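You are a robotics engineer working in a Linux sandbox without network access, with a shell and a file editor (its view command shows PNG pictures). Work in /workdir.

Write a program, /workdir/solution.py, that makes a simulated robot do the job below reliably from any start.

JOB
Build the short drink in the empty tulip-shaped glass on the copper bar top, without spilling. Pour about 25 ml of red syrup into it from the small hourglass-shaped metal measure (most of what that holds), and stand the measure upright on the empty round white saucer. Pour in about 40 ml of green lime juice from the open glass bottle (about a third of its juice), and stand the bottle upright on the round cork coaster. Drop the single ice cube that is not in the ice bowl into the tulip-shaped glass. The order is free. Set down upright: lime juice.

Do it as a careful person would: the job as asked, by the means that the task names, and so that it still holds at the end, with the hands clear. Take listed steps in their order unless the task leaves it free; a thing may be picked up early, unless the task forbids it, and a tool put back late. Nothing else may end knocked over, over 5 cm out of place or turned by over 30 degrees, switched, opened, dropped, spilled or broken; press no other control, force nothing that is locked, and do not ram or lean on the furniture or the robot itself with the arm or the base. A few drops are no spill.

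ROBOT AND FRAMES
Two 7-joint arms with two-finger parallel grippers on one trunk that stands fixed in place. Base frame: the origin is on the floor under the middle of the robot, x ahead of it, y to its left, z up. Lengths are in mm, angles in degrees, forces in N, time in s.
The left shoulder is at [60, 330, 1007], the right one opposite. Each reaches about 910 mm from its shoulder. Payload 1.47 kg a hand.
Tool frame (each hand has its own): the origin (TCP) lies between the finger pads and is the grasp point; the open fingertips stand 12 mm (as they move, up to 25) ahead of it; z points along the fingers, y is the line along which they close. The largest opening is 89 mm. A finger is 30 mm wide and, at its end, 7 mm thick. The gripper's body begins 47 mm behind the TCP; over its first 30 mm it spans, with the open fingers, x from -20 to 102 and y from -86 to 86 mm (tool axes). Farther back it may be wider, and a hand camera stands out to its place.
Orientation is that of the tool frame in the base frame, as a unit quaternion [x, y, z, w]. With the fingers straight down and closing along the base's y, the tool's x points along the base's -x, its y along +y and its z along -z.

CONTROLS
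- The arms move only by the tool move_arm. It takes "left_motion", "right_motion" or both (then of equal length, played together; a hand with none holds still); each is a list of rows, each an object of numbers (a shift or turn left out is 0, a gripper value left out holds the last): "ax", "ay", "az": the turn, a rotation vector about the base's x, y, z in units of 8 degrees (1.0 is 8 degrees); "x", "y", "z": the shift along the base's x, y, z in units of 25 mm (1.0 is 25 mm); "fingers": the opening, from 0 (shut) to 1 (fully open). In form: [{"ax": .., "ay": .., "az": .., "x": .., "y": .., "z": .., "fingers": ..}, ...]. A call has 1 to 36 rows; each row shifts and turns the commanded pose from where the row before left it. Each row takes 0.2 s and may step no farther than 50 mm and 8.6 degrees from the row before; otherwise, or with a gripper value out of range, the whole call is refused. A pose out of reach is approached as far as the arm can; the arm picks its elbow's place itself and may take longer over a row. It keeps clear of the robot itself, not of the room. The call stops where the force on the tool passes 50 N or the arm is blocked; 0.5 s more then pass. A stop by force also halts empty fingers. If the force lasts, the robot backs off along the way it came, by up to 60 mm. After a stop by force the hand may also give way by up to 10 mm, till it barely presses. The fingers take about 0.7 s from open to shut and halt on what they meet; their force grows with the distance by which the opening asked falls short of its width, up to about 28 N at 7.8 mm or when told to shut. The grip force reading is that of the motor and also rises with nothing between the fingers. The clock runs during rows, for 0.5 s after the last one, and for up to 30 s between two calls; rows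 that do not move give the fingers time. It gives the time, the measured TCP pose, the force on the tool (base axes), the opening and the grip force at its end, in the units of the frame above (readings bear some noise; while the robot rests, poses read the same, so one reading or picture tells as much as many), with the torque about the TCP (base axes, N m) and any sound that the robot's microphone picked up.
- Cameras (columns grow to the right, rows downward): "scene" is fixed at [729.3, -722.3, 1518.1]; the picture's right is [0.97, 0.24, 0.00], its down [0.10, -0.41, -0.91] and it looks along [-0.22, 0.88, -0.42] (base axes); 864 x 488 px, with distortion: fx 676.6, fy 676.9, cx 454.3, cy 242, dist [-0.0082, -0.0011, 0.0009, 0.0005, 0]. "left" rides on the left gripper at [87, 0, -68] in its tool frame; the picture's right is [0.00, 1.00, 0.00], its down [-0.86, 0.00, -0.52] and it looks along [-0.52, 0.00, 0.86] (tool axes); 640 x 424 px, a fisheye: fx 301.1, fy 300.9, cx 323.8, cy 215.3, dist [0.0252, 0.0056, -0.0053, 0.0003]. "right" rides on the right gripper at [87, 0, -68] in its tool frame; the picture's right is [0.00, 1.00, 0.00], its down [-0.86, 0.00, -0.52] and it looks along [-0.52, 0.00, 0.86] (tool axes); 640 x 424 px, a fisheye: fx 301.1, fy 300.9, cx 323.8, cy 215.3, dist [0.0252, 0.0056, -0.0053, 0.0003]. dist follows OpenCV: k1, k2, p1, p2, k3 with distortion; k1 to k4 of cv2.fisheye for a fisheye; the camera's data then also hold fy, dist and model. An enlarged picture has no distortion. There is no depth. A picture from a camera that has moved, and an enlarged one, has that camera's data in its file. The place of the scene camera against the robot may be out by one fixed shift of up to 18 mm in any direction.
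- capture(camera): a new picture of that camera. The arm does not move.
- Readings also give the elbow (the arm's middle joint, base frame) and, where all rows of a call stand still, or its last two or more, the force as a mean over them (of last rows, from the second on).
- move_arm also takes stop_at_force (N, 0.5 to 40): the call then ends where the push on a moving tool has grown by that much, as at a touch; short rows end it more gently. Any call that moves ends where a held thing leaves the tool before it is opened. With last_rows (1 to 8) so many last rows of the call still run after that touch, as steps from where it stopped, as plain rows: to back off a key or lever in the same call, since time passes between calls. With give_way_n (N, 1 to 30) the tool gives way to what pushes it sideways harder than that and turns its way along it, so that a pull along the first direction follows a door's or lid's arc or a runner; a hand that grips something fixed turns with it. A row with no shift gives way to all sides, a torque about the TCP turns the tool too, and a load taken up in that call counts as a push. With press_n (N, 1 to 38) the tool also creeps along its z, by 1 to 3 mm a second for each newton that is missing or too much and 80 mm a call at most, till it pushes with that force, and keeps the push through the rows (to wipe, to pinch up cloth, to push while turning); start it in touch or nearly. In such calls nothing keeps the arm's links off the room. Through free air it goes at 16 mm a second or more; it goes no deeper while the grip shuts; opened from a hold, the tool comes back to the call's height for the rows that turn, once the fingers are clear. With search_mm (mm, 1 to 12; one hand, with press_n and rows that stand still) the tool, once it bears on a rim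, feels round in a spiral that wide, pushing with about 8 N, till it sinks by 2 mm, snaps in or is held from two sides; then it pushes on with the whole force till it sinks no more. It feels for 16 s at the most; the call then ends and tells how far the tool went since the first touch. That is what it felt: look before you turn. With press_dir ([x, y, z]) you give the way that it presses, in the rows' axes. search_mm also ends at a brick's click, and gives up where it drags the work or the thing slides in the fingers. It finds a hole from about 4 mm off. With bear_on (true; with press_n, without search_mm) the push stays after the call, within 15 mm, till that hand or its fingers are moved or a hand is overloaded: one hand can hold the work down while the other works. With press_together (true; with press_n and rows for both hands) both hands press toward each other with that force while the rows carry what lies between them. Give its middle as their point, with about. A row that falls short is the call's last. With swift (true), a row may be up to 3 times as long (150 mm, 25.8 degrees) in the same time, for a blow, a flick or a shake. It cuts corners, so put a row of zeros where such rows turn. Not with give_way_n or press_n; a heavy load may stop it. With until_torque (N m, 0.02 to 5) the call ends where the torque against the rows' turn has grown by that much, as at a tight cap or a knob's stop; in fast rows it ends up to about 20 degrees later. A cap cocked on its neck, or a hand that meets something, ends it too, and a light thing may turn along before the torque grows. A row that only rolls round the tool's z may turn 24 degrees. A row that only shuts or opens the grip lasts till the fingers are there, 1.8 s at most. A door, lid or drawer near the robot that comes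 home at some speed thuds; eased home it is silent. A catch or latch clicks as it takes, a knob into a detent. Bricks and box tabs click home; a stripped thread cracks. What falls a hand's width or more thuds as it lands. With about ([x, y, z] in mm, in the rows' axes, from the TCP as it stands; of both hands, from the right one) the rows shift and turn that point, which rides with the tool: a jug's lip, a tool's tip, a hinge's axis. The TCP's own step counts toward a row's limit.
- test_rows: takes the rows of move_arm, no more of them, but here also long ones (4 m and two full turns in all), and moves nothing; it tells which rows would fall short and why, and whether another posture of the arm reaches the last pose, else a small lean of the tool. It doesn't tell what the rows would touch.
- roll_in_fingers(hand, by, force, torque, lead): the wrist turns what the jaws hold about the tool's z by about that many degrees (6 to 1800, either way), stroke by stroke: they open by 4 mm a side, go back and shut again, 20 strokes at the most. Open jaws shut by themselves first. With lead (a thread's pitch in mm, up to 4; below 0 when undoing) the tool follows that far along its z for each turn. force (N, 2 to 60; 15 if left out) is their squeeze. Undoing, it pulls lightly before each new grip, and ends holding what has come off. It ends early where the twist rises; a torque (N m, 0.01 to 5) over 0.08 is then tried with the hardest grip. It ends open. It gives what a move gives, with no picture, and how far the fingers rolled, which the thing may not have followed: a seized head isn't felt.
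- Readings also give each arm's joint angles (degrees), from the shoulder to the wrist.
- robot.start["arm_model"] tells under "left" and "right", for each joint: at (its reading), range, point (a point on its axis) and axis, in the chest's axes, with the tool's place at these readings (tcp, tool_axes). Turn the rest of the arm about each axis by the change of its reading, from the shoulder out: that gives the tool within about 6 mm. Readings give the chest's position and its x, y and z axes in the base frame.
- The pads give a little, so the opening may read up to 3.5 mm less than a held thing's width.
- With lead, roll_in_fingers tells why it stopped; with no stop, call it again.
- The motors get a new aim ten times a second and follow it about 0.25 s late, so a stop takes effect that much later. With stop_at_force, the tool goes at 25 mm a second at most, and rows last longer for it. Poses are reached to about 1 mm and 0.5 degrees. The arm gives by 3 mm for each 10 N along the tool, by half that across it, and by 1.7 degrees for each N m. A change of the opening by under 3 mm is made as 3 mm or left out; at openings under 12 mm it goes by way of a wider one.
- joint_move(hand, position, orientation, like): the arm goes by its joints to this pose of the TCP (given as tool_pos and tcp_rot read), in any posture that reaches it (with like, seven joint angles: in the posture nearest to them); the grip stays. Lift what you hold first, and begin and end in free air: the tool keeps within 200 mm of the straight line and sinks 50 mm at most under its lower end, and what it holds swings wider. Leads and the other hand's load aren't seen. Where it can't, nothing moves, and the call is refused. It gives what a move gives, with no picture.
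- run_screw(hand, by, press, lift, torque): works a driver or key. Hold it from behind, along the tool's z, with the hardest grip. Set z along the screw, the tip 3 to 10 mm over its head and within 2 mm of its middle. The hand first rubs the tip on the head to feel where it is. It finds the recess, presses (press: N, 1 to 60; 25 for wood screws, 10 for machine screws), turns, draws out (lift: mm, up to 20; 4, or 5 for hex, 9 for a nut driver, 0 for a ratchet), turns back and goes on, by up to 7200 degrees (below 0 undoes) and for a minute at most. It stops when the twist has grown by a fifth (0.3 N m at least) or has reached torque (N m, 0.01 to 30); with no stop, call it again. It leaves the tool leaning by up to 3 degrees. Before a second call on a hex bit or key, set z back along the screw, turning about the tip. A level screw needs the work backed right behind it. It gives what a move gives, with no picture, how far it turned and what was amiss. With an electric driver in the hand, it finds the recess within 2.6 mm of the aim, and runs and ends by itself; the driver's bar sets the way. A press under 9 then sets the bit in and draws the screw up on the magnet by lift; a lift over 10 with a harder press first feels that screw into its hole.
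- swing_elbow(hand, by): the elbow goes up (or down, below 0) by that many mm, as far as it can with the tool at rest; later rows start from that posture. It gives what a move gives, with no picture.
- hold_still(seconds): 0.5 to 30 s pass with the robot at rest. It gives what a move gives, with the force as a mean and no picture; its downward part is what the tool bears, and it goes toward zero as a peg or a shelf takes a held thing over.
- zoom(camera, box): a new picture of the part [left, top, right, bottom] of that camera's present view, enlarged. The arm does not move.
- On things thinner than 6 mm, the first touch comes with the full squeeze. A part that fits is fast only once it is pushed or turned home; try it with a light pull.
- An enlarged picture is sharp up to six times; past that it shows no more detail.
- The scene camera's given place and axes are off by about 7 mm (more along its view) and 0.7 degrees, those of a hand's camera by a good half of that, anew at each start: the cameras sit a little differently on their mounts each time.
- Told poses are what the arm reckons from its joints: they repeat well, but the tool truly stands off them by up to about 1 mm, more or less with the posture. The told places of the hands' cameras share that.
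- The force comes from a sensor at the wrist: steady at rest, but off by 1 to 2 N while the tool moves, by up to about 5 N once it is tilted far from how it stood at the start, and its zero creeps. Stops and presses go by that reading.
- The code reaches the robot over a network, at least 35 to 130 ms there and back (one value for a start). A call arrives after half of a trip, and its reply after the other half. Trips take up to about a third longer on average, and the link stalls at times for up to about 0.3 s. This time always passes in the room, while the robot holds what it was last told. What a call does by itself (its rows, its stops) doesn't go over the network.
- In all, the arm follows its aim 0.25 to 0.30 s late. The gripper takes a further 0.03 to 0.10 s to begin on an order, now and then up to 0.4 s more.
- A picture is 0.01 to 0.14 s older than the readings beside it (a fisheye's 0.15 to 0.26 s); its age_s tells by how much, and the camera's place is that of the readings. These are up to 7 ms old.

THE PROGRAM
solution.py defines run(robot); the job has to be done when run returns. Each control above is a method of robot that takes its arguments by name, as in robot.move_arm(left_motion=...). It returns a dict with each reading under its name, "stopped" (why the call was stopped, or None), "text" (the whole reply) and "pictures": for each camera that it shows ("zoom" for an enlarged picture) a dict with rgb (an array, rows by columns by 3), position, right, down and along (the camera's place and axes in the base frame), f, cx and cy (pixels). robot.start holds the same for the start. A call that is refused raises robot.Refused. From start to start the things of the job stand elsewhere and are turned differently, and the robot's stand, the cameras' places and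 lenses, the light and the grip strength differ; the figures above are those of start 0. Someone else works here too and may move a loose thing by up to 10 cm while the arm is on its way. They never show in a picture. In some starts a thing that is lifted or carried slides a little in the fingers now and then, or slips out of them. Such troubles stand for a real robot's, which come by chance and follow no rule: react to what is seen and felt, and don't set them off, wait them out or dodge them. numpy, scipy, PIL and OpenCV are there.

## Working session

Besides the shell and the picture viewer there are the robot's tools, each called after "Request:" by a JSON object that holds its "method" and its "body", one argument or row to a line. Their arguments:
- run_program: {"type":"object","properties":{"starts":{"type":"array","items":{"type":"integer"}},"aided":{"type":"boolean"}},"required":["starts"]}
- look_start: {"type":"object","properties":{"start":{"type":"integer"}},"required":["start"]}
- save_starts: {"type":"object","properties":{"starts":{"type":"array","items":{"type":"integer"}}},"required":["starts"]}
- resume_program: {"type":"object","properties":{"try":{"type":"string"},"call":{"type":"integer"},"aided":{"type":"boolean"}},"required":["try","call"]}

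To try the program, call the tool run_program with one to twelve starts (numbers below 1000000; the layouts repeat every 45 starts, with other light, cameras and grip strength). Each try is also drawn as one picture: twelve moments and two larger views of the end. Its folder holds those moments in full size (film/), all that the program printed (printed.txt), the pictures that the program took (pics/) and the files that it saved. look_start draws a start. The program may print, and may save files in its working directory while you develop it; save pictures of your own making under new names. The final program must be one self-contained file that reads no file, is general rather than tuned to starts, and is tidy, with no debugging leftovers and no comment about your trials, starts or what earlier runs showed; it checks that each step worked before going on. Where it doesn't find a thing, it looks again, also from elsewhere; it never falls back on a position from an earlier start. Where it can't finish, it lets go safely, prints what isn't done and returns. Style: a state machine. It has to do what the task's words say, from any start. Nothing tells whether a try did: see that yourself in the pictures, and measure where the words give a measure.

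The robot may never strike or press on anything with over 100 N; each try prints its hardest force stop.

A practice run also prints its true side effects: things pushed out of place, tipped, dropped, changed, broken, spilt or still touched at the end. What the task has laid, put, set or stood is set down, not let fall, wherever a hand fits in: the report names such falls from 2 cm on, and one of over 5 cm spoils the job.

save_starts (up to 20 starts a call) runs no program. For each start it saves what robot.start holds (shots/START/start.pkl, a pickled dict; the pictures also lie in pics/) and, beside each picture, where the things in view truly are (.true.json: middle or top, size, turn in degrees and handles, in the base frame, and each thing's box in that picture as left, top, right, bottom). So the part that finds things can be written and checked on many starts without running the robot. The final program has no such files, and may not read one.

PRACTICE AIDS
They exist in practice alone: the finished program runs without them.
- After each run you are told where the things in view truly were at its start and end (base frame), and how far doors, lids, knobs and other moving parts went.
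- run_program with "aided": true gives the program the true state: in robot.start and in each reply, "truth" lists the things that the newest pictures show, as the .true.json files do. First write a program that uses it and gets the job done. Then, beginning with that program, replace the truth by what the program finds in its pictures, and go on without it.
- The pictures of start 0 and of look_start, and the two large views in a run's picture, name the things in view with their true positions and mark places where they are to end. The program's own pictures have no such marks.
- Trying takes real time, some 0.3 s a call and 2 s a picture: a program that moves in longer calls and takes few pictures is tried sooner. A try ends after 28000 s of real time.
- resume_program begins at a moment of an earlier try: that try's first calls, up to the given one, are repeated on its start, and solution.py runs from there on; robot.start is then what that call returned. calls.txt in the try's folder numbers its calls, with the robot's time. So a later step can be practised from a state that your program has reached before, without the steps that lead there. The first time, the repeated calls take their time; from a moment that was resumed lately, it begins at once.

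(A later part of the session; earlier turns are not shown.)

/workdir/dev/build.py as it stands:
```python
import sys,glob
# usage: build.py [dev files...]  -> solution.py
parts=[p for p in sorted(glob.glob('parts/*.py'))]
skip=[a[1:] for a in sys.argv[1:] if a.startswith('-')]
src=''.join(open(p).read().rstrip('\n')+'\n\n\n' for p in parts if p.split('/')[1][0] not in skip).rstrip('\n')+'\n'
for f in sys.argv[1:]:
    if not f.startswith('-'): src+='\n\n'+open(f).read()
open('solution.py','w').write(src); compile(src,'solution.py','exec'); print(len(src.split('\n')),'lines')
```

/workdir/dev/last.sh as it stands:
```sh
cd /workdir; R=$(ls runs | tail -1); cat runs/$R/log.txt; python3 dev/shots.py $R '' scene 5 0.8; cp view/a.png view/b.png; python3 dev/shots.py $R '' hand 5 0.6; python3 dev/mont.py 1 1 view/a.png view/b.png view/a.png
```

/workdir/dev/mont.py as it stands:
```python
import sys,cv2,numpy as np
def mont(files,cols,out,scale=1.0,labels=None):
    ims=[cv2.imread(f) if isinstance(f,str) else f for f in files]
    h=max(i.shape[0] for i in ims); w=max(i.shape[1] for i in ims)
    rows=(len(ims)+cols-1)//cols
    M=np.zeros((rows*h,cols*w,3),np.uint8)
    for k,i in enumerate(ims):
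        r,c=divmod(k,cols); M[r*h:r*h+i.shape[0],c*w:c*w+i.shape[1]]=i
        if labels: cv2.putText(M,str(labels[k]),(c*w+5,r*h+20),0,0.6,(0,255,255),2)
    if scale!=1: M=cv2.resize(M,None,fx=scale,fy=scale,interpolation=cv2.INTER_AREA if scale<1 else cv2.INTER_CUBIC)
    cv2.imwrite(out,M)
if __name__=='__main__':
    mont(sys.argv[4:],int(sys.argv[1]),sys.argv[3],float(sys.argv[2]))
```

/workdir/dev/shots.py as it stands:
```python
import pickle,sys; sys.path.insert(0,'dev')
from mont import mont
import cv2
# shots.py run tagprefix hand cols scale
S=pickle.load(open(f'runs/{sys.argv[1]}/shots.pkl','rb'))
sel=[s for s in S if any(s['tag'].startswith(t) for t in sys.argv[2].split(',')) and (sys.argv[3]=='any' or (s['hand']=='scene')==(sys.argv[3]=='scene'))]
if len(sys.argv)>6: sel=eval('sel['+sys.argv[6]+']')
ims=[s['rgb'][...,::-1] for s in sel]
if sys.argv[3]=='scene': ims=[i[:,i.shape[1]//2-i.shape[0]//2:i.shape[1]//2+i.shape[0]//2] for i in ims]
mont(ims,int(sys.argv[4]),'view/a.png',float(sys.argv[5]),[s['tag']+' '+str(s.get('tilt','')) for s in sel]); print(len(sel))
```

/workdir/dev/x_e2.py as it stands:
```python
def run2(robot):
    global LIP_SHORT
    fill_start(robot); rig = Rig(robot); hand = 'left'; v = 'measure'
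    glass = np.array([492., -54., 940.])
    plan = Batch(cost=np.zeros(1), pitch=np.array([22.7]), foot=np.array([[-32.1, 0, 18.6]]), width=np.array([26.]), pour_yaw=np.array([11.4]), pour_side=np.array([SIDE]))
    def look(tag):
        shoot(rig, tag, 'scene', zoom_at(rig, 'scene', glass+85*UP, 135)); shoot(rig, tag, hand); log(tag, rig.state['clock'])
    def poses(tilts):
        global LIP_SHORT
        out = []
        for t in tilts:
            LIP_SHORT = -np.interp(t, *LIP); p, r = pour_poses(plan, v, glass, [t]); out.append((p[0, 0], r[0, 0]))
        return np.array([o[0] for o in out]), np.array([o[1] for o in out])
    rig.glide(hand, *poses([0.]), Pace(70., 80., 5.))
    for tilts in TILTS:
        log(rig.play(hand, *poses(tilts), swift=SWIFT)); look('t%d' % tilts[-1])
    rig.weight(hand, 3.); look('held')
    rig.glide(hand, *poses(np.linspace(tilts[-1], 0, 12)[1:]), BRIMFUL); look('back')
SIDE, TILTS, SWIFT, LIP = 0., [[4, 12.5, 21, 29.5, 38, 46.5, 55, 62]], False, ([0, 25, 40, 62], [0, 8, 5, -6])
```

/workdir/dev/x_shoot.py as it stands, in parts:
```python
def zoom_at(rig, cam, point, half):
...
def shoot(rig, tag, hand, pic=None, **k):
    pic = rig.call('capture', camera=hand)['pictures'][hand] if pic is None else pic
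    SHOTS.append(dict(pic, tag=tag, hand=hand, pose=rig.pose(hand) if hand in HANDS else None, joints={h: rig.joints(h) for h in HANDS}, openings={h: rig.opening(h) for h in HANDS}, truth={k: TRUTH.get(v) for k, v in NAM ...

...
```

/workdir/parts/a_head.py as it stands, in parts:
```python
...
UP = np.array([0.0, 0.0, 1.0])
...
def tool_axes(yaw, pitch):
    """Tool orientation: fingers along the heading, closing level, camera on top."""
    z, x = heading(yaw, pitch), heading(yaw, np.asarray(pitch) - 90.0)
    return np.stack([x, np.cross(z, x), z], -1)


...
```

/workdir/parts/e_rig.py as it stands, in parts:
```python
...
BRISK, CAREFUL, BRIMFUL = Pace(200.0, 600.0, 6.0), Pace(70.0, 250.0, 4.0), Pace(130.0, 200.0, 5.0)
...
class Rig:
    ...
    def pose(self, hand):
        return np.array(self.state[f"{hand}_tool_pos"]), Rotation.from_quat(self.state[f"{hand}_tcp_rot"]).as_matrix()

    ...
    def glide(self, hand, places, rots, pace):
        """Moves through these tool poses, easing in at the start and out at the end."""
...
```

View /workdir/view/a.png

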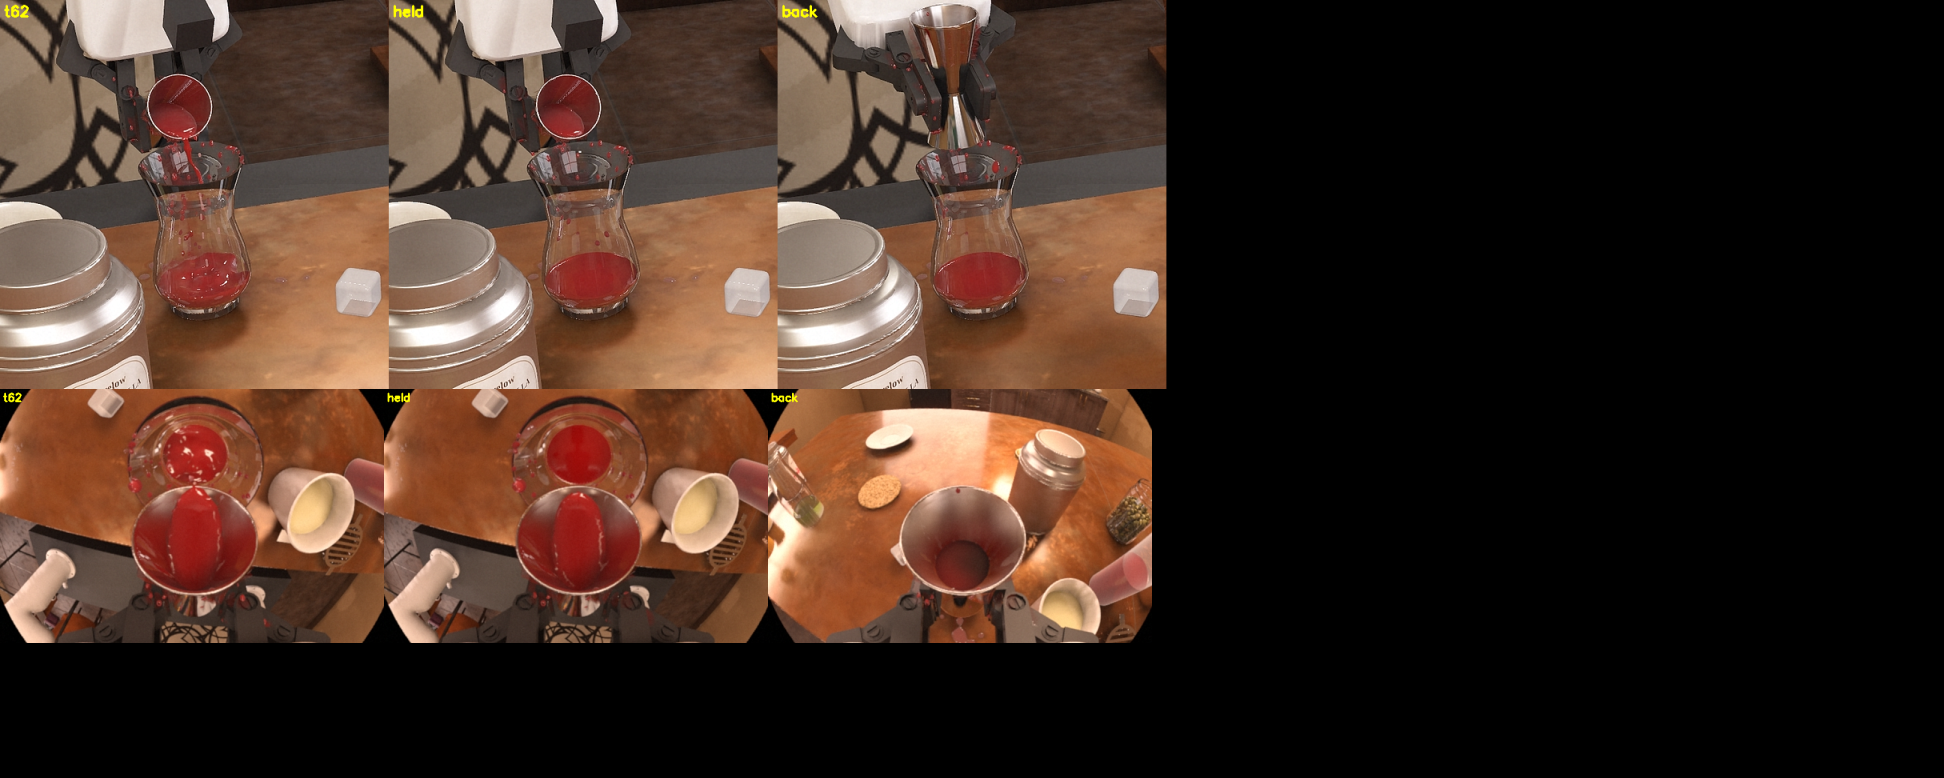

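```bash
cd /workdir; python3 - <<'EOF'
s=open('dev/x_e2.py').read()
s=s.replace("look('back')\n","""look('back')
    p, R = rig.pose(hand); R = tool_axes(11.4, 45.)
    rig.glide(hand, [glass+[-110, 70, 200]], [R], BRISK); shoot(rig, 'table', 'scene', zoom_at(rig, hand, glass+20*UP, 110))
    shoot(rig, 'table', 'scene', zoom_at(rig, 'scene', glass+55*UP, 85))
""")
s=s[:s.index("SIDE, TILTS")]+"SIDE, TILTS, SWIFT, LIP = 0., [[8, 26, 46, 62]], True, ([0, 25, 40, 62], [0, 3, 0, -8])\n"
open('dev/x_e2.py','w').write(s)
s=open('dev/shots.py').read()
s=s.replace("for i in ims]\nmont","for i in ims]; ims=[cv2.resize(i,(486,486)) for i in ims] if sys.argv[3]=='scene' else ims\nmont")
open('dev/shots.py','w').write(s)
EOF
python3 dev/build.py dev/x_common.py dev/x_resume1.py dev/x_shoot.py dev/x_e2.py
```

```text
1022 lines
```

Request:
{"method": "resume_program", "body": {
  "try": "011_start1",
  "call": 69
}}

```text
start 1: the program ran to its end; ended at 132 s after 13 calls; force stops 0; side effects: jigger is still touched; picture: runs/016_start1/film.png
truly, at the start (base frame, mm): spirit measure middle [456.0, 192.0, 984.0], turned -145.0 degrees; tulip glass middle [492.0, -54.0, 995.0], turned 11.0 degrees; saucer middle [869.0, 243.0, 950.0], turned 94.0 degrees; lime juice bottle middle [563.0, 307.0, 1025.0], turned 102.0 degrees; coaster middle [659.0, 160.0, 943.0], turned 73.0 degrees; ice cube middle [532.0, 47.0, 952.0], turned 57.0 degrees; nozzle cap middle [525.0, -288.0, 1113.0], turned 90.0 degrees; tin lid middle [666.0, -156.0, 1085.0], turned 118.0 degrees; juice cup middle [472.0, -182.0, 975.0], turned 90.0 degrees; mint sprig middle [438.0, 390.0, 1106.0], turned 64.0 degrees; hibiscus syrup bottle middle [525.0, -288.0, 1021.0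], turned 90.0 degrees; tea tin middle [666.0, -156.0, 1015.0], turned 118.0 degrees; cocktail strainer middle [418.0, -271.0, 947.0], turned 90.0 degrees; bottle cap middle [406.0, 516.0, 1106.0], turned 100.0 degrees; long mocktail middle [438.0, 390.0, 1018.0], turned 90.0 degrees; nozzle cap middle [489.0, 486.0, 1113.0], turned 90.0 degrees
truly, at the end (base frame, mm): spirit measure middle [390.0, 18.0, 1145.0], turned 172.0 degrees; tulip glass middle [492.0, -54.0, 995.0], turned 11.0 degrees; saucer middle [869.0, 243.0, 950.0], turned 94.0 degrees; lime juice bottle middle [563.0, 307.0, 1025.0], turned 102.0 degrees; coaster middle [659.0, 160.0, 943.0], turned 73.0 degrees; ice cube middle [532.0, 47.0, 952.0], turned 57.0 degrees; juice cup middle [472.0, -182.0, 975.0], turned 90.0 degrees; tin lid middle [666.0, -156.0, 1085.0], turned 118.0 degrees; nozzle cap middle [525.0, -288.0, 1113.0], turned 90.0 degrees; hibiscus syrup bottle middle [525.0, -288.0, 1021.0], turned 90.0 degrees; tea tin middle [666.0, -156.0, 1015.0], turned 118.0 degrees; cocktail strainer middle [418.0, -271.0, 947.0], turned 90.0 degrees; shaker top middle [450.0, -535.0, 1004.0], turned 90.0 degrees; mint sprig middle [438.0, 390.0, 1106.0], turned 64.0 degrees; tea carafe middle [460.0, -660.0, 1065.0], turned 90.0 degrees; shaker tin middle [515.0, -420.0, 1027.0], turned 90.0 degrees
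```

```bash
cd /workdir; R=$(ls runs | tail -1); cat runs/$R/log.txt; python3 dev/shots.py $R '' scene 5 0.8; cp view/a.png view/c.png; sed -i 's/^SIDE, TILTS.*/SIDE, TILTS, SWIFT, LIP = -90., [[8, 26, 46, 62]], True, ([0, 25, 40, 62], [0, 3, 0, -8])/' dev/x_e2.py; python3 dev/build.py dev/x_common.py dev/x_resume1.py dev/x_shoot.py dev/x_e2.py
```

```text
   19 None
   23 t62 120.7
   35 held 124.7
   45 back 129.4
5
1022 lines
```

Request:
{"method": "resume_program", "body": {
  "try": "011_start1",
  "call": 69
}}

```text
start 1: the program ran to its end; ended at 132 s after 13 calls; force stops 0; side effects: jigger is still touched; picture: runs/017_start1/film.png
truly, at the start (base frame, mm): spirit measure middle [456.0, 192.0, 984.0], turned -145.0 degrees; tulip glass middle [492.0, -54.0, 995.0], turned 11.0 degrees; saucer middle [869.0, 243.0, 950.0], turned 94.0 degrees; lime juice bottle middle [563.0, 307.0, 1025.0], turned 102.0 degrees; coaster middle [659.0, 160.0, 943.0], turned 73.0 degrees; ice cube middle [532.0, 47.0, 952.0], turned 57.0 degrees; nozzle cap middle [525.0, -288.0, 1113.0], turned 90.0 degrees; tin lid middle [666.0, -156.0, 1085.0], turned 118.0 degrees; juice cup middle [472.0, -182.0, 975.0], turned 90.0 degrees; mint sprig middle [438.0, 390.0, 1106.0], turned 64.0 degrees; hibiscus syrup bottle middle [525.0, -288.0, 1021.0], turned 90.0 degrees; tea tin middle [666.0, -156.0, 1015.0], turned 118.0 degrees; cocktail strainer middle [418.0, -271.0, 947.0], turned 90.0 degrees; bottle cap middle [406.0, 516.0, 1106.0], turned 100.0 degrees; long mocktail middle [438.0, 390.0, 1018.0], turned 90.0 degrees; nozzle cap middle [489.0, 486.0, 1113.0], turned 90.0 degrees
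truly, at the end (base frame, mm): spirit measure middle [389.0, 18.0, 1145.0], turned 172.0 degrees; tulip glass middle [492.0, -54.0, 995.0], turned 11.0 degrees; saucer middle [869.0, 243.0, 950.0], turned 94.0 degrees; lime juice bottle middle [563.0, 307.0, 1025.0], turned 102.0 degrees; coaster middle [659.0, 160.0, 943.0], turned 73.0 degrees; ice cube middle [532.0, 47.0, 952.0], turned 57.0 degrees; juice cup middle [472.0, -182.0, 975.0], turned 90.0 degrees; tin lid middle [666.0, -156.0, 1085.0], turned 118.0 degrees; nozzle cap middle [525.0, -288.0, 1113.0], turned 90.0 degrees; hibiscus syrup bottle middle [525.0, -288.0, 1021.0], turned 90.0 degrees; tea tin middle [666.0, -156.0, 1015.0], turned 118.0 degrees; cocktail strainer middle [418.0, -271.0, 947.0], turned 90.0 degrees; shaker top middle [450.0, -535.0, 1004.0], turned 90.0 degrees; mint sprig middle [438.0, 390.0, 1106.0], turned 64.0 degrees; tea carafe middle [460.0, -660.0, 1065.0], turned 90.0 degrees; shaker tin middle [515.0, -420.0, 1027.0], turned 90.0 degrees
```

```bash
cd /workdir; R=$(ls runs | tail -1); cat runs/$R/log.txt; python3 dev/shots.py $R '' scene 5 0.8; python3 dev/mont.py 1 1 view/a.png view/c.png view/a.png
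```

```text
   19 None
   24 t62 120.5
   42 held 124.4
   56 back 129.2
5
```

View /workdir/view/a.png

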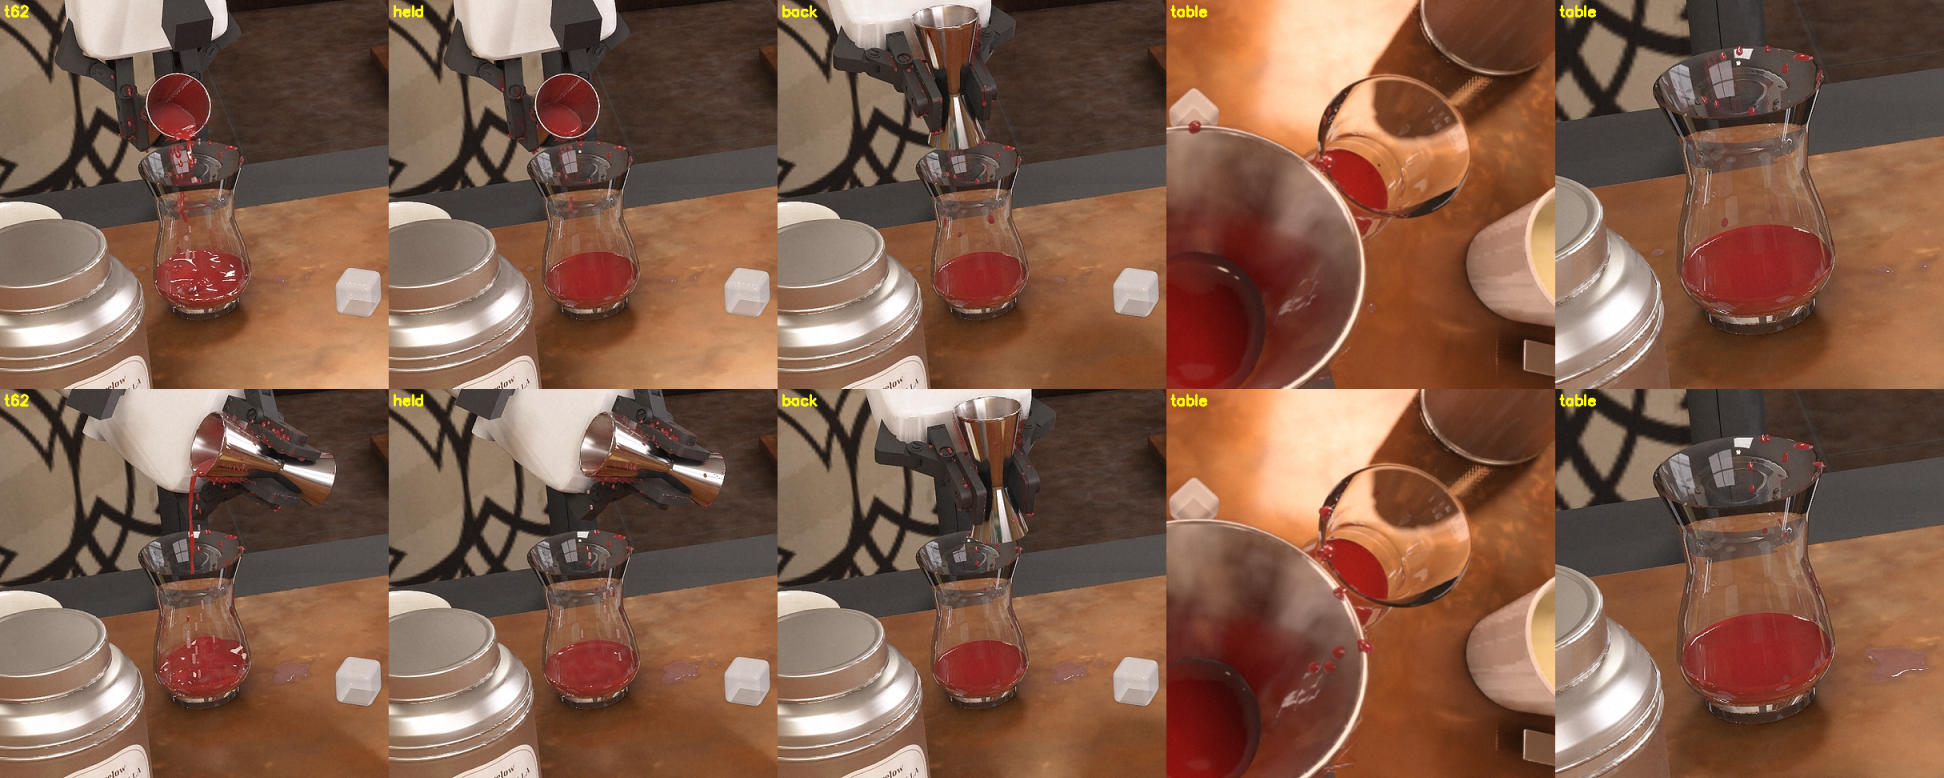

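```bash
cd /workdir; ls -la . parts dev runs | head -120; wc -l parts/*.py dev/*.py
```

```text
.:
total 92
drwxr-xr-x  9 agent agent  4096 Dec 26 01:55 .
drwxr-xr-x 22 root  root   4096 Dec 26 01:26 ..
drwxr-xr-x  2 agent agent  4096 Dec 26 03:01 dev
drwxr-xr-x  2 agent agent  4096 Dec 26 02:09 parts
drwxr-xr-x  2 agent agent  4096 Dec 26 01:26 pics
drwxr-xr-x 16 agent agent  4096 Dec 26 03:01 runs
drwxr-xr-x 52 agent agent  4096 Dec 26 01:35 shots
-rw-r--r--  1 agent agent 55737 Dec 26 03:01 solution.py
drwxr-xr-x  3 agent agent  4096 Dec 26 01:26 start0
drwxr-xr-x  2 agent agent  4096 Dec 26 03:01 view

dev:
total 112
drwxr-xr-x 2 agent agent 4096 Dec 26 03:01 .
drwxr-xr-x 9 agent agent 4096 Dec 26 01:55 ..
-rw-r--r-- 1 agent agent 1738 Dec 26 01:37 base.py
-rw-r--r-- 1 agent agent  476 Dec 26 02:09 build.py
-rw-r--r-- 1 agent agent 2038 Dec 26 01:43 cam.py
-rw-r--r-- 1 agent agent  398 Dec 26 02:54 crop.py
-rw-r--r-- 1 agent agent  755 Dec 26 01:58 draw.py
-rw-r--r-- 1 agent agent 2104 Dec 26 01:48 hull.py
-rw-r--r-- 1 agent agent  730 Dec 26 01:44 ikfit.py
-rw-r--r-- 1 agent agent 2050 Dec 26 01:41 kin.py
-rw-r--r-- 1 agent agent  220 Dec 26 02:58 last.sh
-rw-r--r-- 1 agent agent 1102 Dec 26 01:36 lay.py
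-rw-r--r-- 1 agent agent  760 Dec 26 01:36 lay2.py
-rw-r--r-- 1 agent agent  707 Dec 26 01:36 mont.py
-rw-r--r-- 1 agent agent 1139 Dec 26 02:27 nullfit.py
-rw-r--r-- 1 agent agent 1291 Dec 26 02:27 nullfit2.py
-rw-r--r-- 1 agent agent 1873 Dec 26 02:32 offplan.py
-rw-r--r-- 1 agent agent  730 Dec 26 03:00 shots.py
-rw-r--r-- 1 agent agent 1350 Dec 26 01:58 static.py
-rw-r--r-- 1 agent agent 4173 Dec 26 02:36 x_common.py
-rw-r--r-- 1 agent agent  704 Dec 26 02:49 x_e1.py
-rw-r--r-- 1 agent agent 1371 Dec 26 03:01 x_e2.py
-rw-r--r-- 1 agent agent 3132 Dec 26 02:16 x_null.py
-rw-r--r-- 1 agent agent 5584 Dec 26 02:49 x_pour.py
-rw-r--r-- 1 agent agent 2629 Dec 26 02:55 x_resume1.py
-rw-r--r-- 1 agent agent 1432 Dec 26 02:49 x_shoot.py

parts:
total 60
drwxr-xr-x 2 agent agent  4096 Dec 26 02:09 .
drwxr-xr-x 9 agent agent  4096 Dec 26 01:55 ..
-rw-r--r-- 1 agent agent  2451 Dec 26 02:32 a_head.py
-rw-r--r-- 1 agent agent  5005 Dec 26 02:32 b_things.py
-rw-r--r-- 1 agent agent 11018 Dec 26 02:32 c_arm.py
-rw-r--r-- 1 agent agent 19621 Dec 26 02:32 d_plan.py
-rw-r--r-- 1 agent agent  8025 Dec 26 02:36 e_rig.py

runs:
total 64
drwxr-xr-x 16 agent agent 4096 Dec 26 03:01 .
drwxr-xr-x  9 agent agent 4096 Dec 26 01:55 ..
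drwxr-xr-x  4 agent agent 4096 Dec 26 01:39 004_start0
drwxr-xr-x  4 agent agent 4096 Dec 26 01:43 005_start1
drwxr-xr-x  4 agent agent 4096 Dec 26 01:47 006_start25
drwxr-xr-x  4 agent agent 4096 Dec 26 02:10 007_start0
drwxr-xr-x  4 agent agent 4096 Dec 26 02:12 008_start0
drwxr-xr-x  4 agent agent 4096 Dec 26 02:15 009_start1
drwxr-xr-x  4 agent agent 4096 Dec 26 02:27 010_start25
drwxr-xr-x  4 agent agent 4096 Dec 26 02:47 011_start1
drwxr-xr-x  4 agent agent 4096 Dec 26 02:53 012_start1
drwxr-xr-x  3 agent agent 4096 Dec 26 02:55 013_start1
drwxr-xr-x  4 agent agent 4096 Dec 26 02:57 014_start1
drwxr-xr-x  4 agent agent 4096 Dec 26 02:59 015_start1
drwxr-xr-x  4 agent agent 4096 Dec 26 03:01 016_start1
drwxr-xr-x  4 agent agent 4096 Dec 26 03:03 017_start1
   77 parts/a_head.py
  115 parts/b_things.py
  189 parts/c_arm.py
  349 parts/d_plan.py
  155 parts/e_rig.py
   37 dev/base.py
    8 dev/build.py
   34 dev/cam.py
    8 dev/crop.py
   13 dev/draw.py
   38 dev/hull.py
   12 dev/ikfit.py
   38 dev/kin.py
   26 dev/lay.py
   15 dev/lay2.py
   13 dev/mont.py
   22 dev/nullfit.py
   20 dev/nullfit2.py
   23 dev/offplan.py
   10 dev/shots.py
   23 dev/static.py
   68 dev/x_common.py
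   13 dev/x_e1.py
   22 dev/x_e2.py
   39 dev/x_null.py
   71 dev/x_pour.py
    6 dev/x_resume1.py
   28 dev/x_shoot.py
 1472 total
```

```bash
cd /workdir; cat parts/a_head.py parts/b_things.py parts/c_arm.py
```

```text
"""Builds a short drink: syrup from the measure, lime juice from the bottle, one ice cube.

The hand cameras survey the bar top, a sampling planner picks the arm, the grasp and the way
for each step, and the free hand watches the level in the glass while the other one pours.
Lengths are in mm, volumes in ml, angles in degrees (joint angles in radians).
"""
import heapq
import itertools
from dataclasses import dataclass, replace
from functools import cached_property

import cv2
import numpy as np
from scipy import ndimage, optimize
from scipy.spatial import cKDTree
from scipy.spatial.transform import Rotation

HANDS = ("left", "right")
OTHER = dict(zip(HANDS, HANDS[::-1]))
TABLE = 940.0                       # height of the bar top
TABLE_FRONT = 310.0                 # nothing of the bar lies nearer to the robot
UP = np.array([0.0, 0.0, 1.0])
MAX_OPENING = 89.0


class Trouble(Exception):
    """A step did not work out."""


# ---------------------------------------------------------------- geometry

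def unit(v):
    return v / np.linalg.norm(v, axis=-1, keepdims=True)


def heading(yaw, pitch=0.0):
    """Unit vectors with this compass direction that point `pitch` below the level."""
    a, p = np.broadcast_arrays(np.radians(yaw), np.radians(pitch))
    return np.stack([np.cos(a) * np.cos(p), np.sin(a) * np.cos(p), -np.sin(p)], -1)


def bearing(v):
    return np.degrees(np.arctan2(v[..., 1], v[..., 0]))


def wrap(angle):
    return (angle + 180.0) % 360.0 - 180.0


def tool_axes(yaw, pitch):
    """Tool orientation: fingers along the heading, closing level, camera on top."""
    z, x = heading(yaw, pitch), heading(yaw, np.asarray(pitch) - 90.0)
    return np.stack([x, np.cross(z, x), z], -1)


def turn(rotvec):
    """Rotation matrices of rotation vectors given in degrees."""
    rotvec = np.asarray(rotvec, float)
    flat = Rotation.from_rotvec(rotvec.reshape(-1, 3), degrees=True).as_matrix()
    return flat.reshape(rotvec.shape + (3,))


def turn_between(start, end):
    """Rotation vectors (degrees, base axes) that take one orientation to the other."""
    m = end @ np.swapaxes(start, -1, -2)
    return Rotation.from_matrix(m.reshape(-1, 3, 3)).as_rotvec(degrees=True).reshape(m.shape[:-1])


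def apply(matrix, v):
    return (matrix @ v[..., None])[..., 0]


def on_table(xy, height=0.0):
    xy = np.asarray(xy, float)
    return np.concatenate([xy, np.zeros(xy.shape[:-1] + (1,)) + TABLE + height], -1)


# ---------------------------------------------------------------- the things of the job

@dataclass(frozen=True)
class Shape:
    """A thing that is round about its upright axis; profiles are (height, radius) pairs."""
    outside: tuple
    inside: tuple = ()

    @property
    def height(self):
        return self.outside[-1][0]

    @property
    def radius(self):
        return max(r for _, r in self.outside)

    @property
    def rim(self):
        return self.outside[-1][1]

    def radius_at(self, z):
        return np.interp(z, *np.transpose(self.outside))

    def bore_at(self, z):
        return np.interp(z, *np.transpose(self.inside))

    def _slices(self):
        edges = np.linspace(self.inside[0][0], self.height, 401)
        z = (edges[1:] + edges[:-1]) / 2
        return edges, z, self.bore_at(z), edges[1] - edges[0]

    def volume_at(self, level):
        edges, _, r, dz = self._slices()
        return np.interp(level, edges, np.r_[0, np.cumsum(np.pi * r * r * dz)]) / 1000

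    def level_of(self, volume):
        edges = self._slices()[0]
        return np.interp(volume, self.volume_at(edges), edges)

    def holds(self, tilt):
        """What stays inside at this tilt."""
        _, z, r, dz = self._slices()
        slope = np.tan(np.radians(np.clip(tilt, 0.01, 89.99)))
        dry = np.clip((self.inside[-1][1] - (self.height - z) / slope) / r, -1, 1)
        return float(np.sum(r * r * (np.arccos(dry) - dry * np.sqrt(1 - dry * dry))) * dz / 1000)

    def tilt_for(self, volume):
        """The tilt at which this much stays inside."""
        tilts = np.arange(90.0, -0.1, -0.25)
        return float(np.interp(volume, [self.holds(t) for t in tilts], tilts))

    def skin(self, spacing, around):
        """Points on the outside, from the middle of the foot, with the axis as z."""
        z = np.linspace(0, self.height, int(np.ceil(self.height / spacing)) + 1)[:, None, None]
        rings = self.radius_at(z) * heading(np.arange(around) * 360.0 / around) + z * UP
        return np.r_[np.zeros((1, 3)), rings.reshape(-1, 3)]

    @cached_property
    def _distances(self):
        out, z = np.meshgrid(np.arange(200.0), np.arange(300.0), indexing="ij")
        free = (z > self.height) | (out > self.radius_at(z))
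        cavity = (z > self.inside[0][0]) & (out < self.bore_at(z) - 0.5) if self.inside else False
        return [ndimage.distance_transform_edt(mask).astype(np.float32) for mask in (free, free | cavity)]

    def distance(self, foot, points, hollow=False):
        """How far points are from this thing, as a solid or as a vessel, with its foot at that place."""
        out = np.hypot(points[..., 0] - foot[0], points[..., 1] - foot[1])
        return self._distances[hollow][np.minimum(out + 0.5, 199).astype(np.int32),
                                       np.clip(points[..., 2] - foot[2] + 0.5, 0, 299).astype(np.int32)]


SHAPES = {
    "glass": Shape(((0, 23), (6, 24), (12, 30), (22, 34), (40, 31.5), (68, 25), (86, 27), (110, 35)),
                   ((8, 20), (13, 28), (22, 32), (40, 29.5), (68, 23), (86, 25), (110, 33.3))),
    "measure": Shape(((0, 19.5), (31, 9), (34, 9), (88, 22)), ((35, 8.2), (88, 21.2))),
    "bottle": Shape(((0, 35.5), (79, 35.5), (148, 22.5), (155, 25), (169, 25)),
                    ((5, 33.3), (79, 33.3), (148, 20.3), (155, 22), (169, 22))),
    "cube": Shape(((0, 17), (25, 17))),
    "coaster": Shape(((0, 50), (6, 50))),
    "saucer": Shape(((0, 35), (20, 75)), ((9, 31), (20, 72))),
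}


@dataclass(frozen=True)
class Grip:
    """A way to hold a thing. Pairs are ranges that the planner draws from."""
    lowest: tuple       # height on the thing of the lower edge of the pads
    pitch: tuple        # how far the fingers point below the level
    ahead: tuple        # how far the thing's axis lies ahead of the TCP
    opening: tuple      # of the fingers on their way in
    width: float        # of the thing between the pads
    suits: bool         # whether the thing's task can be done in this hold, or it can only be moved


@dataclass(frozen=True)
class Task:
    """What is poured from a thing, and where the thing goes afterwards."""
    amount: float
    most_tilt: float
    stand: str
    stand_heights: tuple    # range for the height of its foot, over that of the stand, when it is let go
    stand_slack: float      # how far from the middle of the stand it may be put
    grips: tuple


TASKS = {
    "cube": Task(0.0, 0.0, "glass", (88.0, 112.0), 0.0,
                 (Grip((8, 8), (45, 90), (10, 14), (46, 64), 26.0, True),)),
    "measure": Task(25.0, 78.0, "saucer", (9.0, 9.0), 4.0,
                    (Grip((18.5, 18.5), (22, 40), (5, 12), (40, 66), 26.0, True),
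                     Grip((66, 66), (5, 90), (4, 12), (58, 72), 44.0, False))),
    "bottle": Task(40.0, 90.0, "coaster", (6.0, 6.0), 8.0,
                   (Grip((38, 48), (9, 25), (4, 9), (89, 89), 71.0, True),
                    Grip((132, 132), (0, 90), (4, 11), (66, 80), 50.0, False))),
}
# ---------------------------------------------------------------- the arms and the room they need

def fingertip(opening):
    """How far the fingertips stand ahead of the TCP."""
    return np.interp(opening, [22, 44, 71, 89], [25, 24, 19, 12])


def hand_balls(opening):
    """Centres (tool frame) and radii of balls that cover the hand at these openings."""
    half, tip = np.asarray(opening, float) / 2, fingertip(opening)
    out, back = np.interp(opening, [0, 44, 89], [46, 64, 78]), np.interp(opening, [0, 44, 89], [-44, -51, -70])
    balls = [(94, 0, -83, 20), (60, 0, -106, 12), (0, 0, -160, 44), (-42, 0, -94, 17), (-42, 0, -108, 17)]
    for side in (-1, 1):
        balls += [(x, side * (half + y), tip - z, r) for x in (-9, 9) for y, z, r in ((5, 5, 6), (7, 21, 8))]
        balls += [(0, side * (half + 13), tip - 45, 14), (0, side * (half + 12 + out) / 2, (tip - 45 + back) / 2, 13),
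                  (0, side * out, back, 11), (0, side * 22, -90, 31), (0, side * 14, -125, 36)]
        balls += [(x, side * y, -61, 15) for x in (-10, 10) for y in (13, 39)]
    centres = np.stack([np.stack(np.broadcast_arrays(x, y, z, half)[:3], -1) for x, y, z, _ in balls], -2)
    return centres.astype(float), np.array([ball[3] for ball in balls], float)


class Arm:
    """Kinematics of one arm, for many postures at once."""

    TURN_LENGTH = 200.0     # mm of error that a radian of error counts for
    LINK_RADII = np.array([50, 50, 50, 50, 50, 48, 46, 46, 40, 42, 42, 43, 43, 43], float)

    def __init__(self, model, chest, rng):
        self.rng = rng
        self.rest = np.radians(model["at"])
        self.low, self.high = np.radians(model["range"]).T
        self.high[5] = min(self.high[5], np.radians(155.0))     # short of folding the hand onto the forearm
        self.points = np.array(model["point"]) + chest
        self.axes = unit(np.array(model["axis"]))
        self.cross = np.cross(np.eye(3), self.axes[:, None])
        self.tcp = np.array(model["tcp"]) + chest
        self.tool = Rotation.from_matrix(np.array(model["tool_axes"]).T).as_matrix()
        self.shoulder = self.points[0]
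        seeds = rng.uniform(self.low + 0.2, self.high - 0.2, (150000, 7))
        points, _, _, tool = self.forward(seeds)
        usable = (points[:, 3, 2] > self.shoulder[2] - 20) & (points[:, 6, 2] > TABLE) & (points[:, 6, 0] > 50)
        self.seeds = seeds[usable]
        self.seed_index = cKDTree(self._pose_key(points[usable, 6], tool[usable]))

    @staticmethod
    def _pose_key(flange, tool):
        return np.c_[flange - 97.0 * tool[:, :, 2], 150.0 * tool[:, :, 2], 60.0 * tool[:, :, 0]]

    def forward(self, q):
        """Joint points, joint axes, tool place and tool orientation."""
        angle = (q - self.rest)[..., None, None]
        turns = np.eye(3) + np.sin(angle) * self.cross + (1 - np.cos(angle)) * (self.cross @ self.cross)
        points, axes = np.empty((2,) + q.shape + (3,))
        rot = turns[..., 0, :, :]
        points[..., 0, :], axes[..., 0, :] = self.points[0], self.axes[0]
        for i in range(1, 7):
            points[..., i, :] = points[..., i - 1, :] + rot @ (self.points[i] - self.points[i - 1])
            axes[..., i, :] = rot @ self.axes[i]
            rot = rot @ turns[..., i, :, :]
        return points, axes, points[..., 6, :] + rot @ (self.tcp - self.points[6]), rot @ self.tool

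    def step(self, q, place, rot, damping):
        """The least joint step toward a tool pose, and the error before it."""
        points, axes, tcp, tool = self.forward(q)
        twist = np.cross(np.swapaxes(tool, -1, -2), np.swapaxes(rot, -1, -2)).sum(-2) / 2
        sine = np.linalg.norm(twist, axis=-1, keepdims=True)
        angle = np.arctan2(sine, ((tool * rot).sum((-1, -2))[..., None] - 1) / 2)
        error = np.concatenate([place - tcp, self.TURN_LENGTH * twist * angle / np.maximum(sine, 1e-9)], -1)
        jac = np.concatenate([np.cross(axes, tcp[..., None, :] - points), self.TURN_LENGTH * axes], -1)
        gram = np.swapaxes(jac, -1, -2) @ jac + damping ** 2 * np.eye(6)
        return (jac @ np.linalg.solve(gram, error[..., None]))[..., 0], np.linalg.norm(error, axis=-1)

    def swung(self, q, by):
        """The postures with the elbow swung a little, by so many degrees of joint travel, the tool at rest."""
        points, axes, tcp, _ = self.forward(q)
        jac = np.concatenate([np.cross(axes, tcp[..., None, :] - points), self.TURN_LENGTH * axes], -1)
        return q + np.radians(by) * np.linalg.svd(jac)[0][..., 6]

    def solve(self, place, rot, q=None):
        """Postures for tool poses, near q or else drawn by chance, and which of them are good."""
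        if q is None:
            near = self.seed_index.query(self._pose_key(place - 150.0 * rot[:, :, 2], rot), k=12)[1]
            q = self.seeds[near[np.arange(len(near)), self.rng.integers(0, 12, len(near))]]
        for damping in [40.0] * 4 + [12.0] * 4 + [3.0] * 5:
            dq, error = self.step(q, place, rot, damping)
            dq *= np.minimum(1, 0.6 / np.maximum(np.abs(dq).max(-1, keepdims=True), 1e-9))
            q = np.clip(q + dq, self.low + 0.15, self.high - 0.15)
        return q, error < 0.5

    def follow(self, q, places, rots):
        """The postures along tool paths, and the strain of each: 1 at a limit or a singular spot."""
        postures, strain = [], np.zeros(len(q))
        for i in range(places.shape[1]):
            before, errors = q, []
            for damping in (6.0, 3.0, 2.0):
                dq, error = self.step(q, places[:, i], rots[:, i], damping)
                q = q + np.clip(dq, -0.6, 0.6)
                errors.append(error)
            haste = np.abs(q - before).max(-1) * self.TURN_LENGTH / (errors[0] + 3.0)
            play = np.minimum(q - self.low, self.high - q).min(-1)
            strain = np.max([strain, haste / 6.0, errors[-1] / 3.0, np.exp((0.1 - play) / 0.15)], 0)
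            postures.append(q)
        return np.stack(postures, 1), strain

    def body(self, q, opening):
        """Centres of the balls that cover the links and the hand, their radii, and the tool pose."""
        points, axes, tcp, tool = self.forward(q)
        shoulder, upper, elbow, wrist, flange = (points[..., i, :] for i in (1, 2, 3, 4, 6))
        aside = unit(np.cross(upper - shoulder, elbow - upper))
        fore = axes[..., 4, :] * np.sign(self.axes[4] @ (self.points[4] - self.points[3]))
        back = -tool[..., 2]
        across = unit(np.cross(back, flange - wrist))
        links = [(shoulder + upper) / 2, (shoulder + 3 * upper) / 4, upper, elbow - 15 * aside, elbow + 65 * aside,
                 (elbow + wrist - 230 * fore) / 2 + 40 * aside, wrist - 220 * fore, wrist - 150 * fore,
                 wrist - 75 * fore + 35 * across, wrist + 35 * across, wrist - 30 * across,
                 flange + 95 * back, flange + 50 * back, (flange + 95 * back + wrist) / 2]
        hand, radii = hand_balls(opening)
        centres = np.concatenate([np.stack(links, -2), tcp[..., None, :] + hand @ np.swapaxes(tool, -1, -2)], -2)
        return centres, np.r_[self.LINK_RADII, radii], tcp, tool

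    def outline(self, q):
        """A few large balls (x, y, z, radius) that cover the arm in these postures."""
        centres, radii, tcp, tool = self.body(q, MAX_OPENING)
        hand = (tcp - 45 * tool[..., 2])[..., None, :]
        centres = np.concatenate([centres[..., :17, :], hand], -2)
        sizes = np.broadcast_to(np.r_[radii[:17], 85.0], centres.shape[:-1])
        return np.concatenate([centres, sizes[..., None]], -1)


@dataclass(frozen=True)
class Room:
    """What stands in the way of an arm."""
    field: np.ndarray           # distances to the clutter, on a grid
    things: dict                # the things of the job: where their feet are
    cube_yaw: float = 0.0
    other: np.ndarray = None    # the outline of the other arm

    CELL, FAR = 4.0, 110.0
    LOW, HIGH = np.array([200.0, -800.0, TABLE]), np.array([1120.0, 820.0, TABLE + 340])
    GRID = [np.arange(low, high, 4.0, dtype=np.float32) for low, high in zip(LOW, HIGH)]

    @classmethod
    def field_of(cls, heights):
        """Distances to a height map that is laid on the grid."""
        field = np.full([len(axis) for axis in cls.GRID], cls.FAR, np.float32)
        for top in np.arange(10.0, heights.max() + 10, 10.0):
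            aside = cv2.distanceTransform((heights <= top - 10).astype(np.uint8), cv2.DIST_L2, 5) * cls.CELL
            above = np.maximum(cls.GRID[2] - TABLE - top, 0).astype(np.float32)
            np.minimum(field, np.sqrt(np.minimum(aside, cls.FAR)[..., None] ** 2 + above ** 2), out=field)
        return field

    def without(self, *names):
        return replace(self, things={name: foot for name, foot in self.things.items() if name not in names})

    def distance(self, points):
        nearest = np.full(points.shape[:-1], self.FAR, np.float32)
        low = (points[..., 2] < TABLE + 300) & (points[..., 0] > self.LOW[0])
        points = points[low].astype(np.float32)
        index = np.clip(((points - self.LOW) / self.CELL + 0.5).astype(np.int32), 0, np.array(self.field.shape) - 1)
        found = self.field[tuple(index.T)]
        for name, foot in self.things.items():
            found = np.minimum(found, SHAPES[name].distance(foot, points))
        nearest[low] = found
        return nearest

    def spare(self, arm, q, opening, load=None):
        """The least spare room of each posture; `load` are held points in the tool frame."""
        centres, radii, tcp, tool = arm.body(q, opening)
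        link = np.arange(len(radii)) < len(arm.LINK_RADII)
        x, y, z = np.moveaxis(centres, -1, 0)
        spare = self.distance(centres) - radii - np.where(link, 8.0, 4.0)
        table = np.hypot(np.maximum(TABLE_FRONT - x, 0), np.maximum(z - TABLE, 0)) - radii
        spare = np.minimum(spare, np.where(link, table - 8.0, 6.0 * (table - 2.0))).min(-1)
        outer, x, y, z = np.arange(6, 19), x[..., :19], y[..., :19], z[..., :19]
        post = np.minimum(np.hypot(x, y) - 70.0, z - 800.0) - radii[:19]
        stands = np.sqrt((x - 60.0) ** 2 + (np.abs(y) - 330.0) ** 2 + np.maximum(z - 1060.0, 0) ** 2) - 120.0 - radii[:19]
        fold = np.linalg.norm(centres[..., outer[2:], None, :] - centres[..., None, :2, :], axis=-1)
        spare = np.min([spare, post.min(-1), stands[..., outer].min(-1),
                        (fold - radii[outer[2:], None] - 65.0).min((-1, -2))], 0)
        if load is not None:
            spare = np.minimum(spare, self.distance(tcp[..., None, :] + load @ np.swapaxes(tool, -1, -2)).min(-1) - 3.0)
        if self.other is not None:
            mine, theirs = arm.outline(q), self.other.reshape(-1, 4)
            squared = (mine[..., :3] ** 2).sum(-1)[..., None] + (theirs[:, :3] ** 2).sum(-1) - 2 * mine[..., :3] @ theirs[:, :3].T
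            apart = (np.sqrt(np.maximum(squared, 0)) - theirs[:, 3]).min(-1) - mine[..., 3]
            spare = np.minimum(spare, apart.min(-1) - 25.0)
        return spare
```

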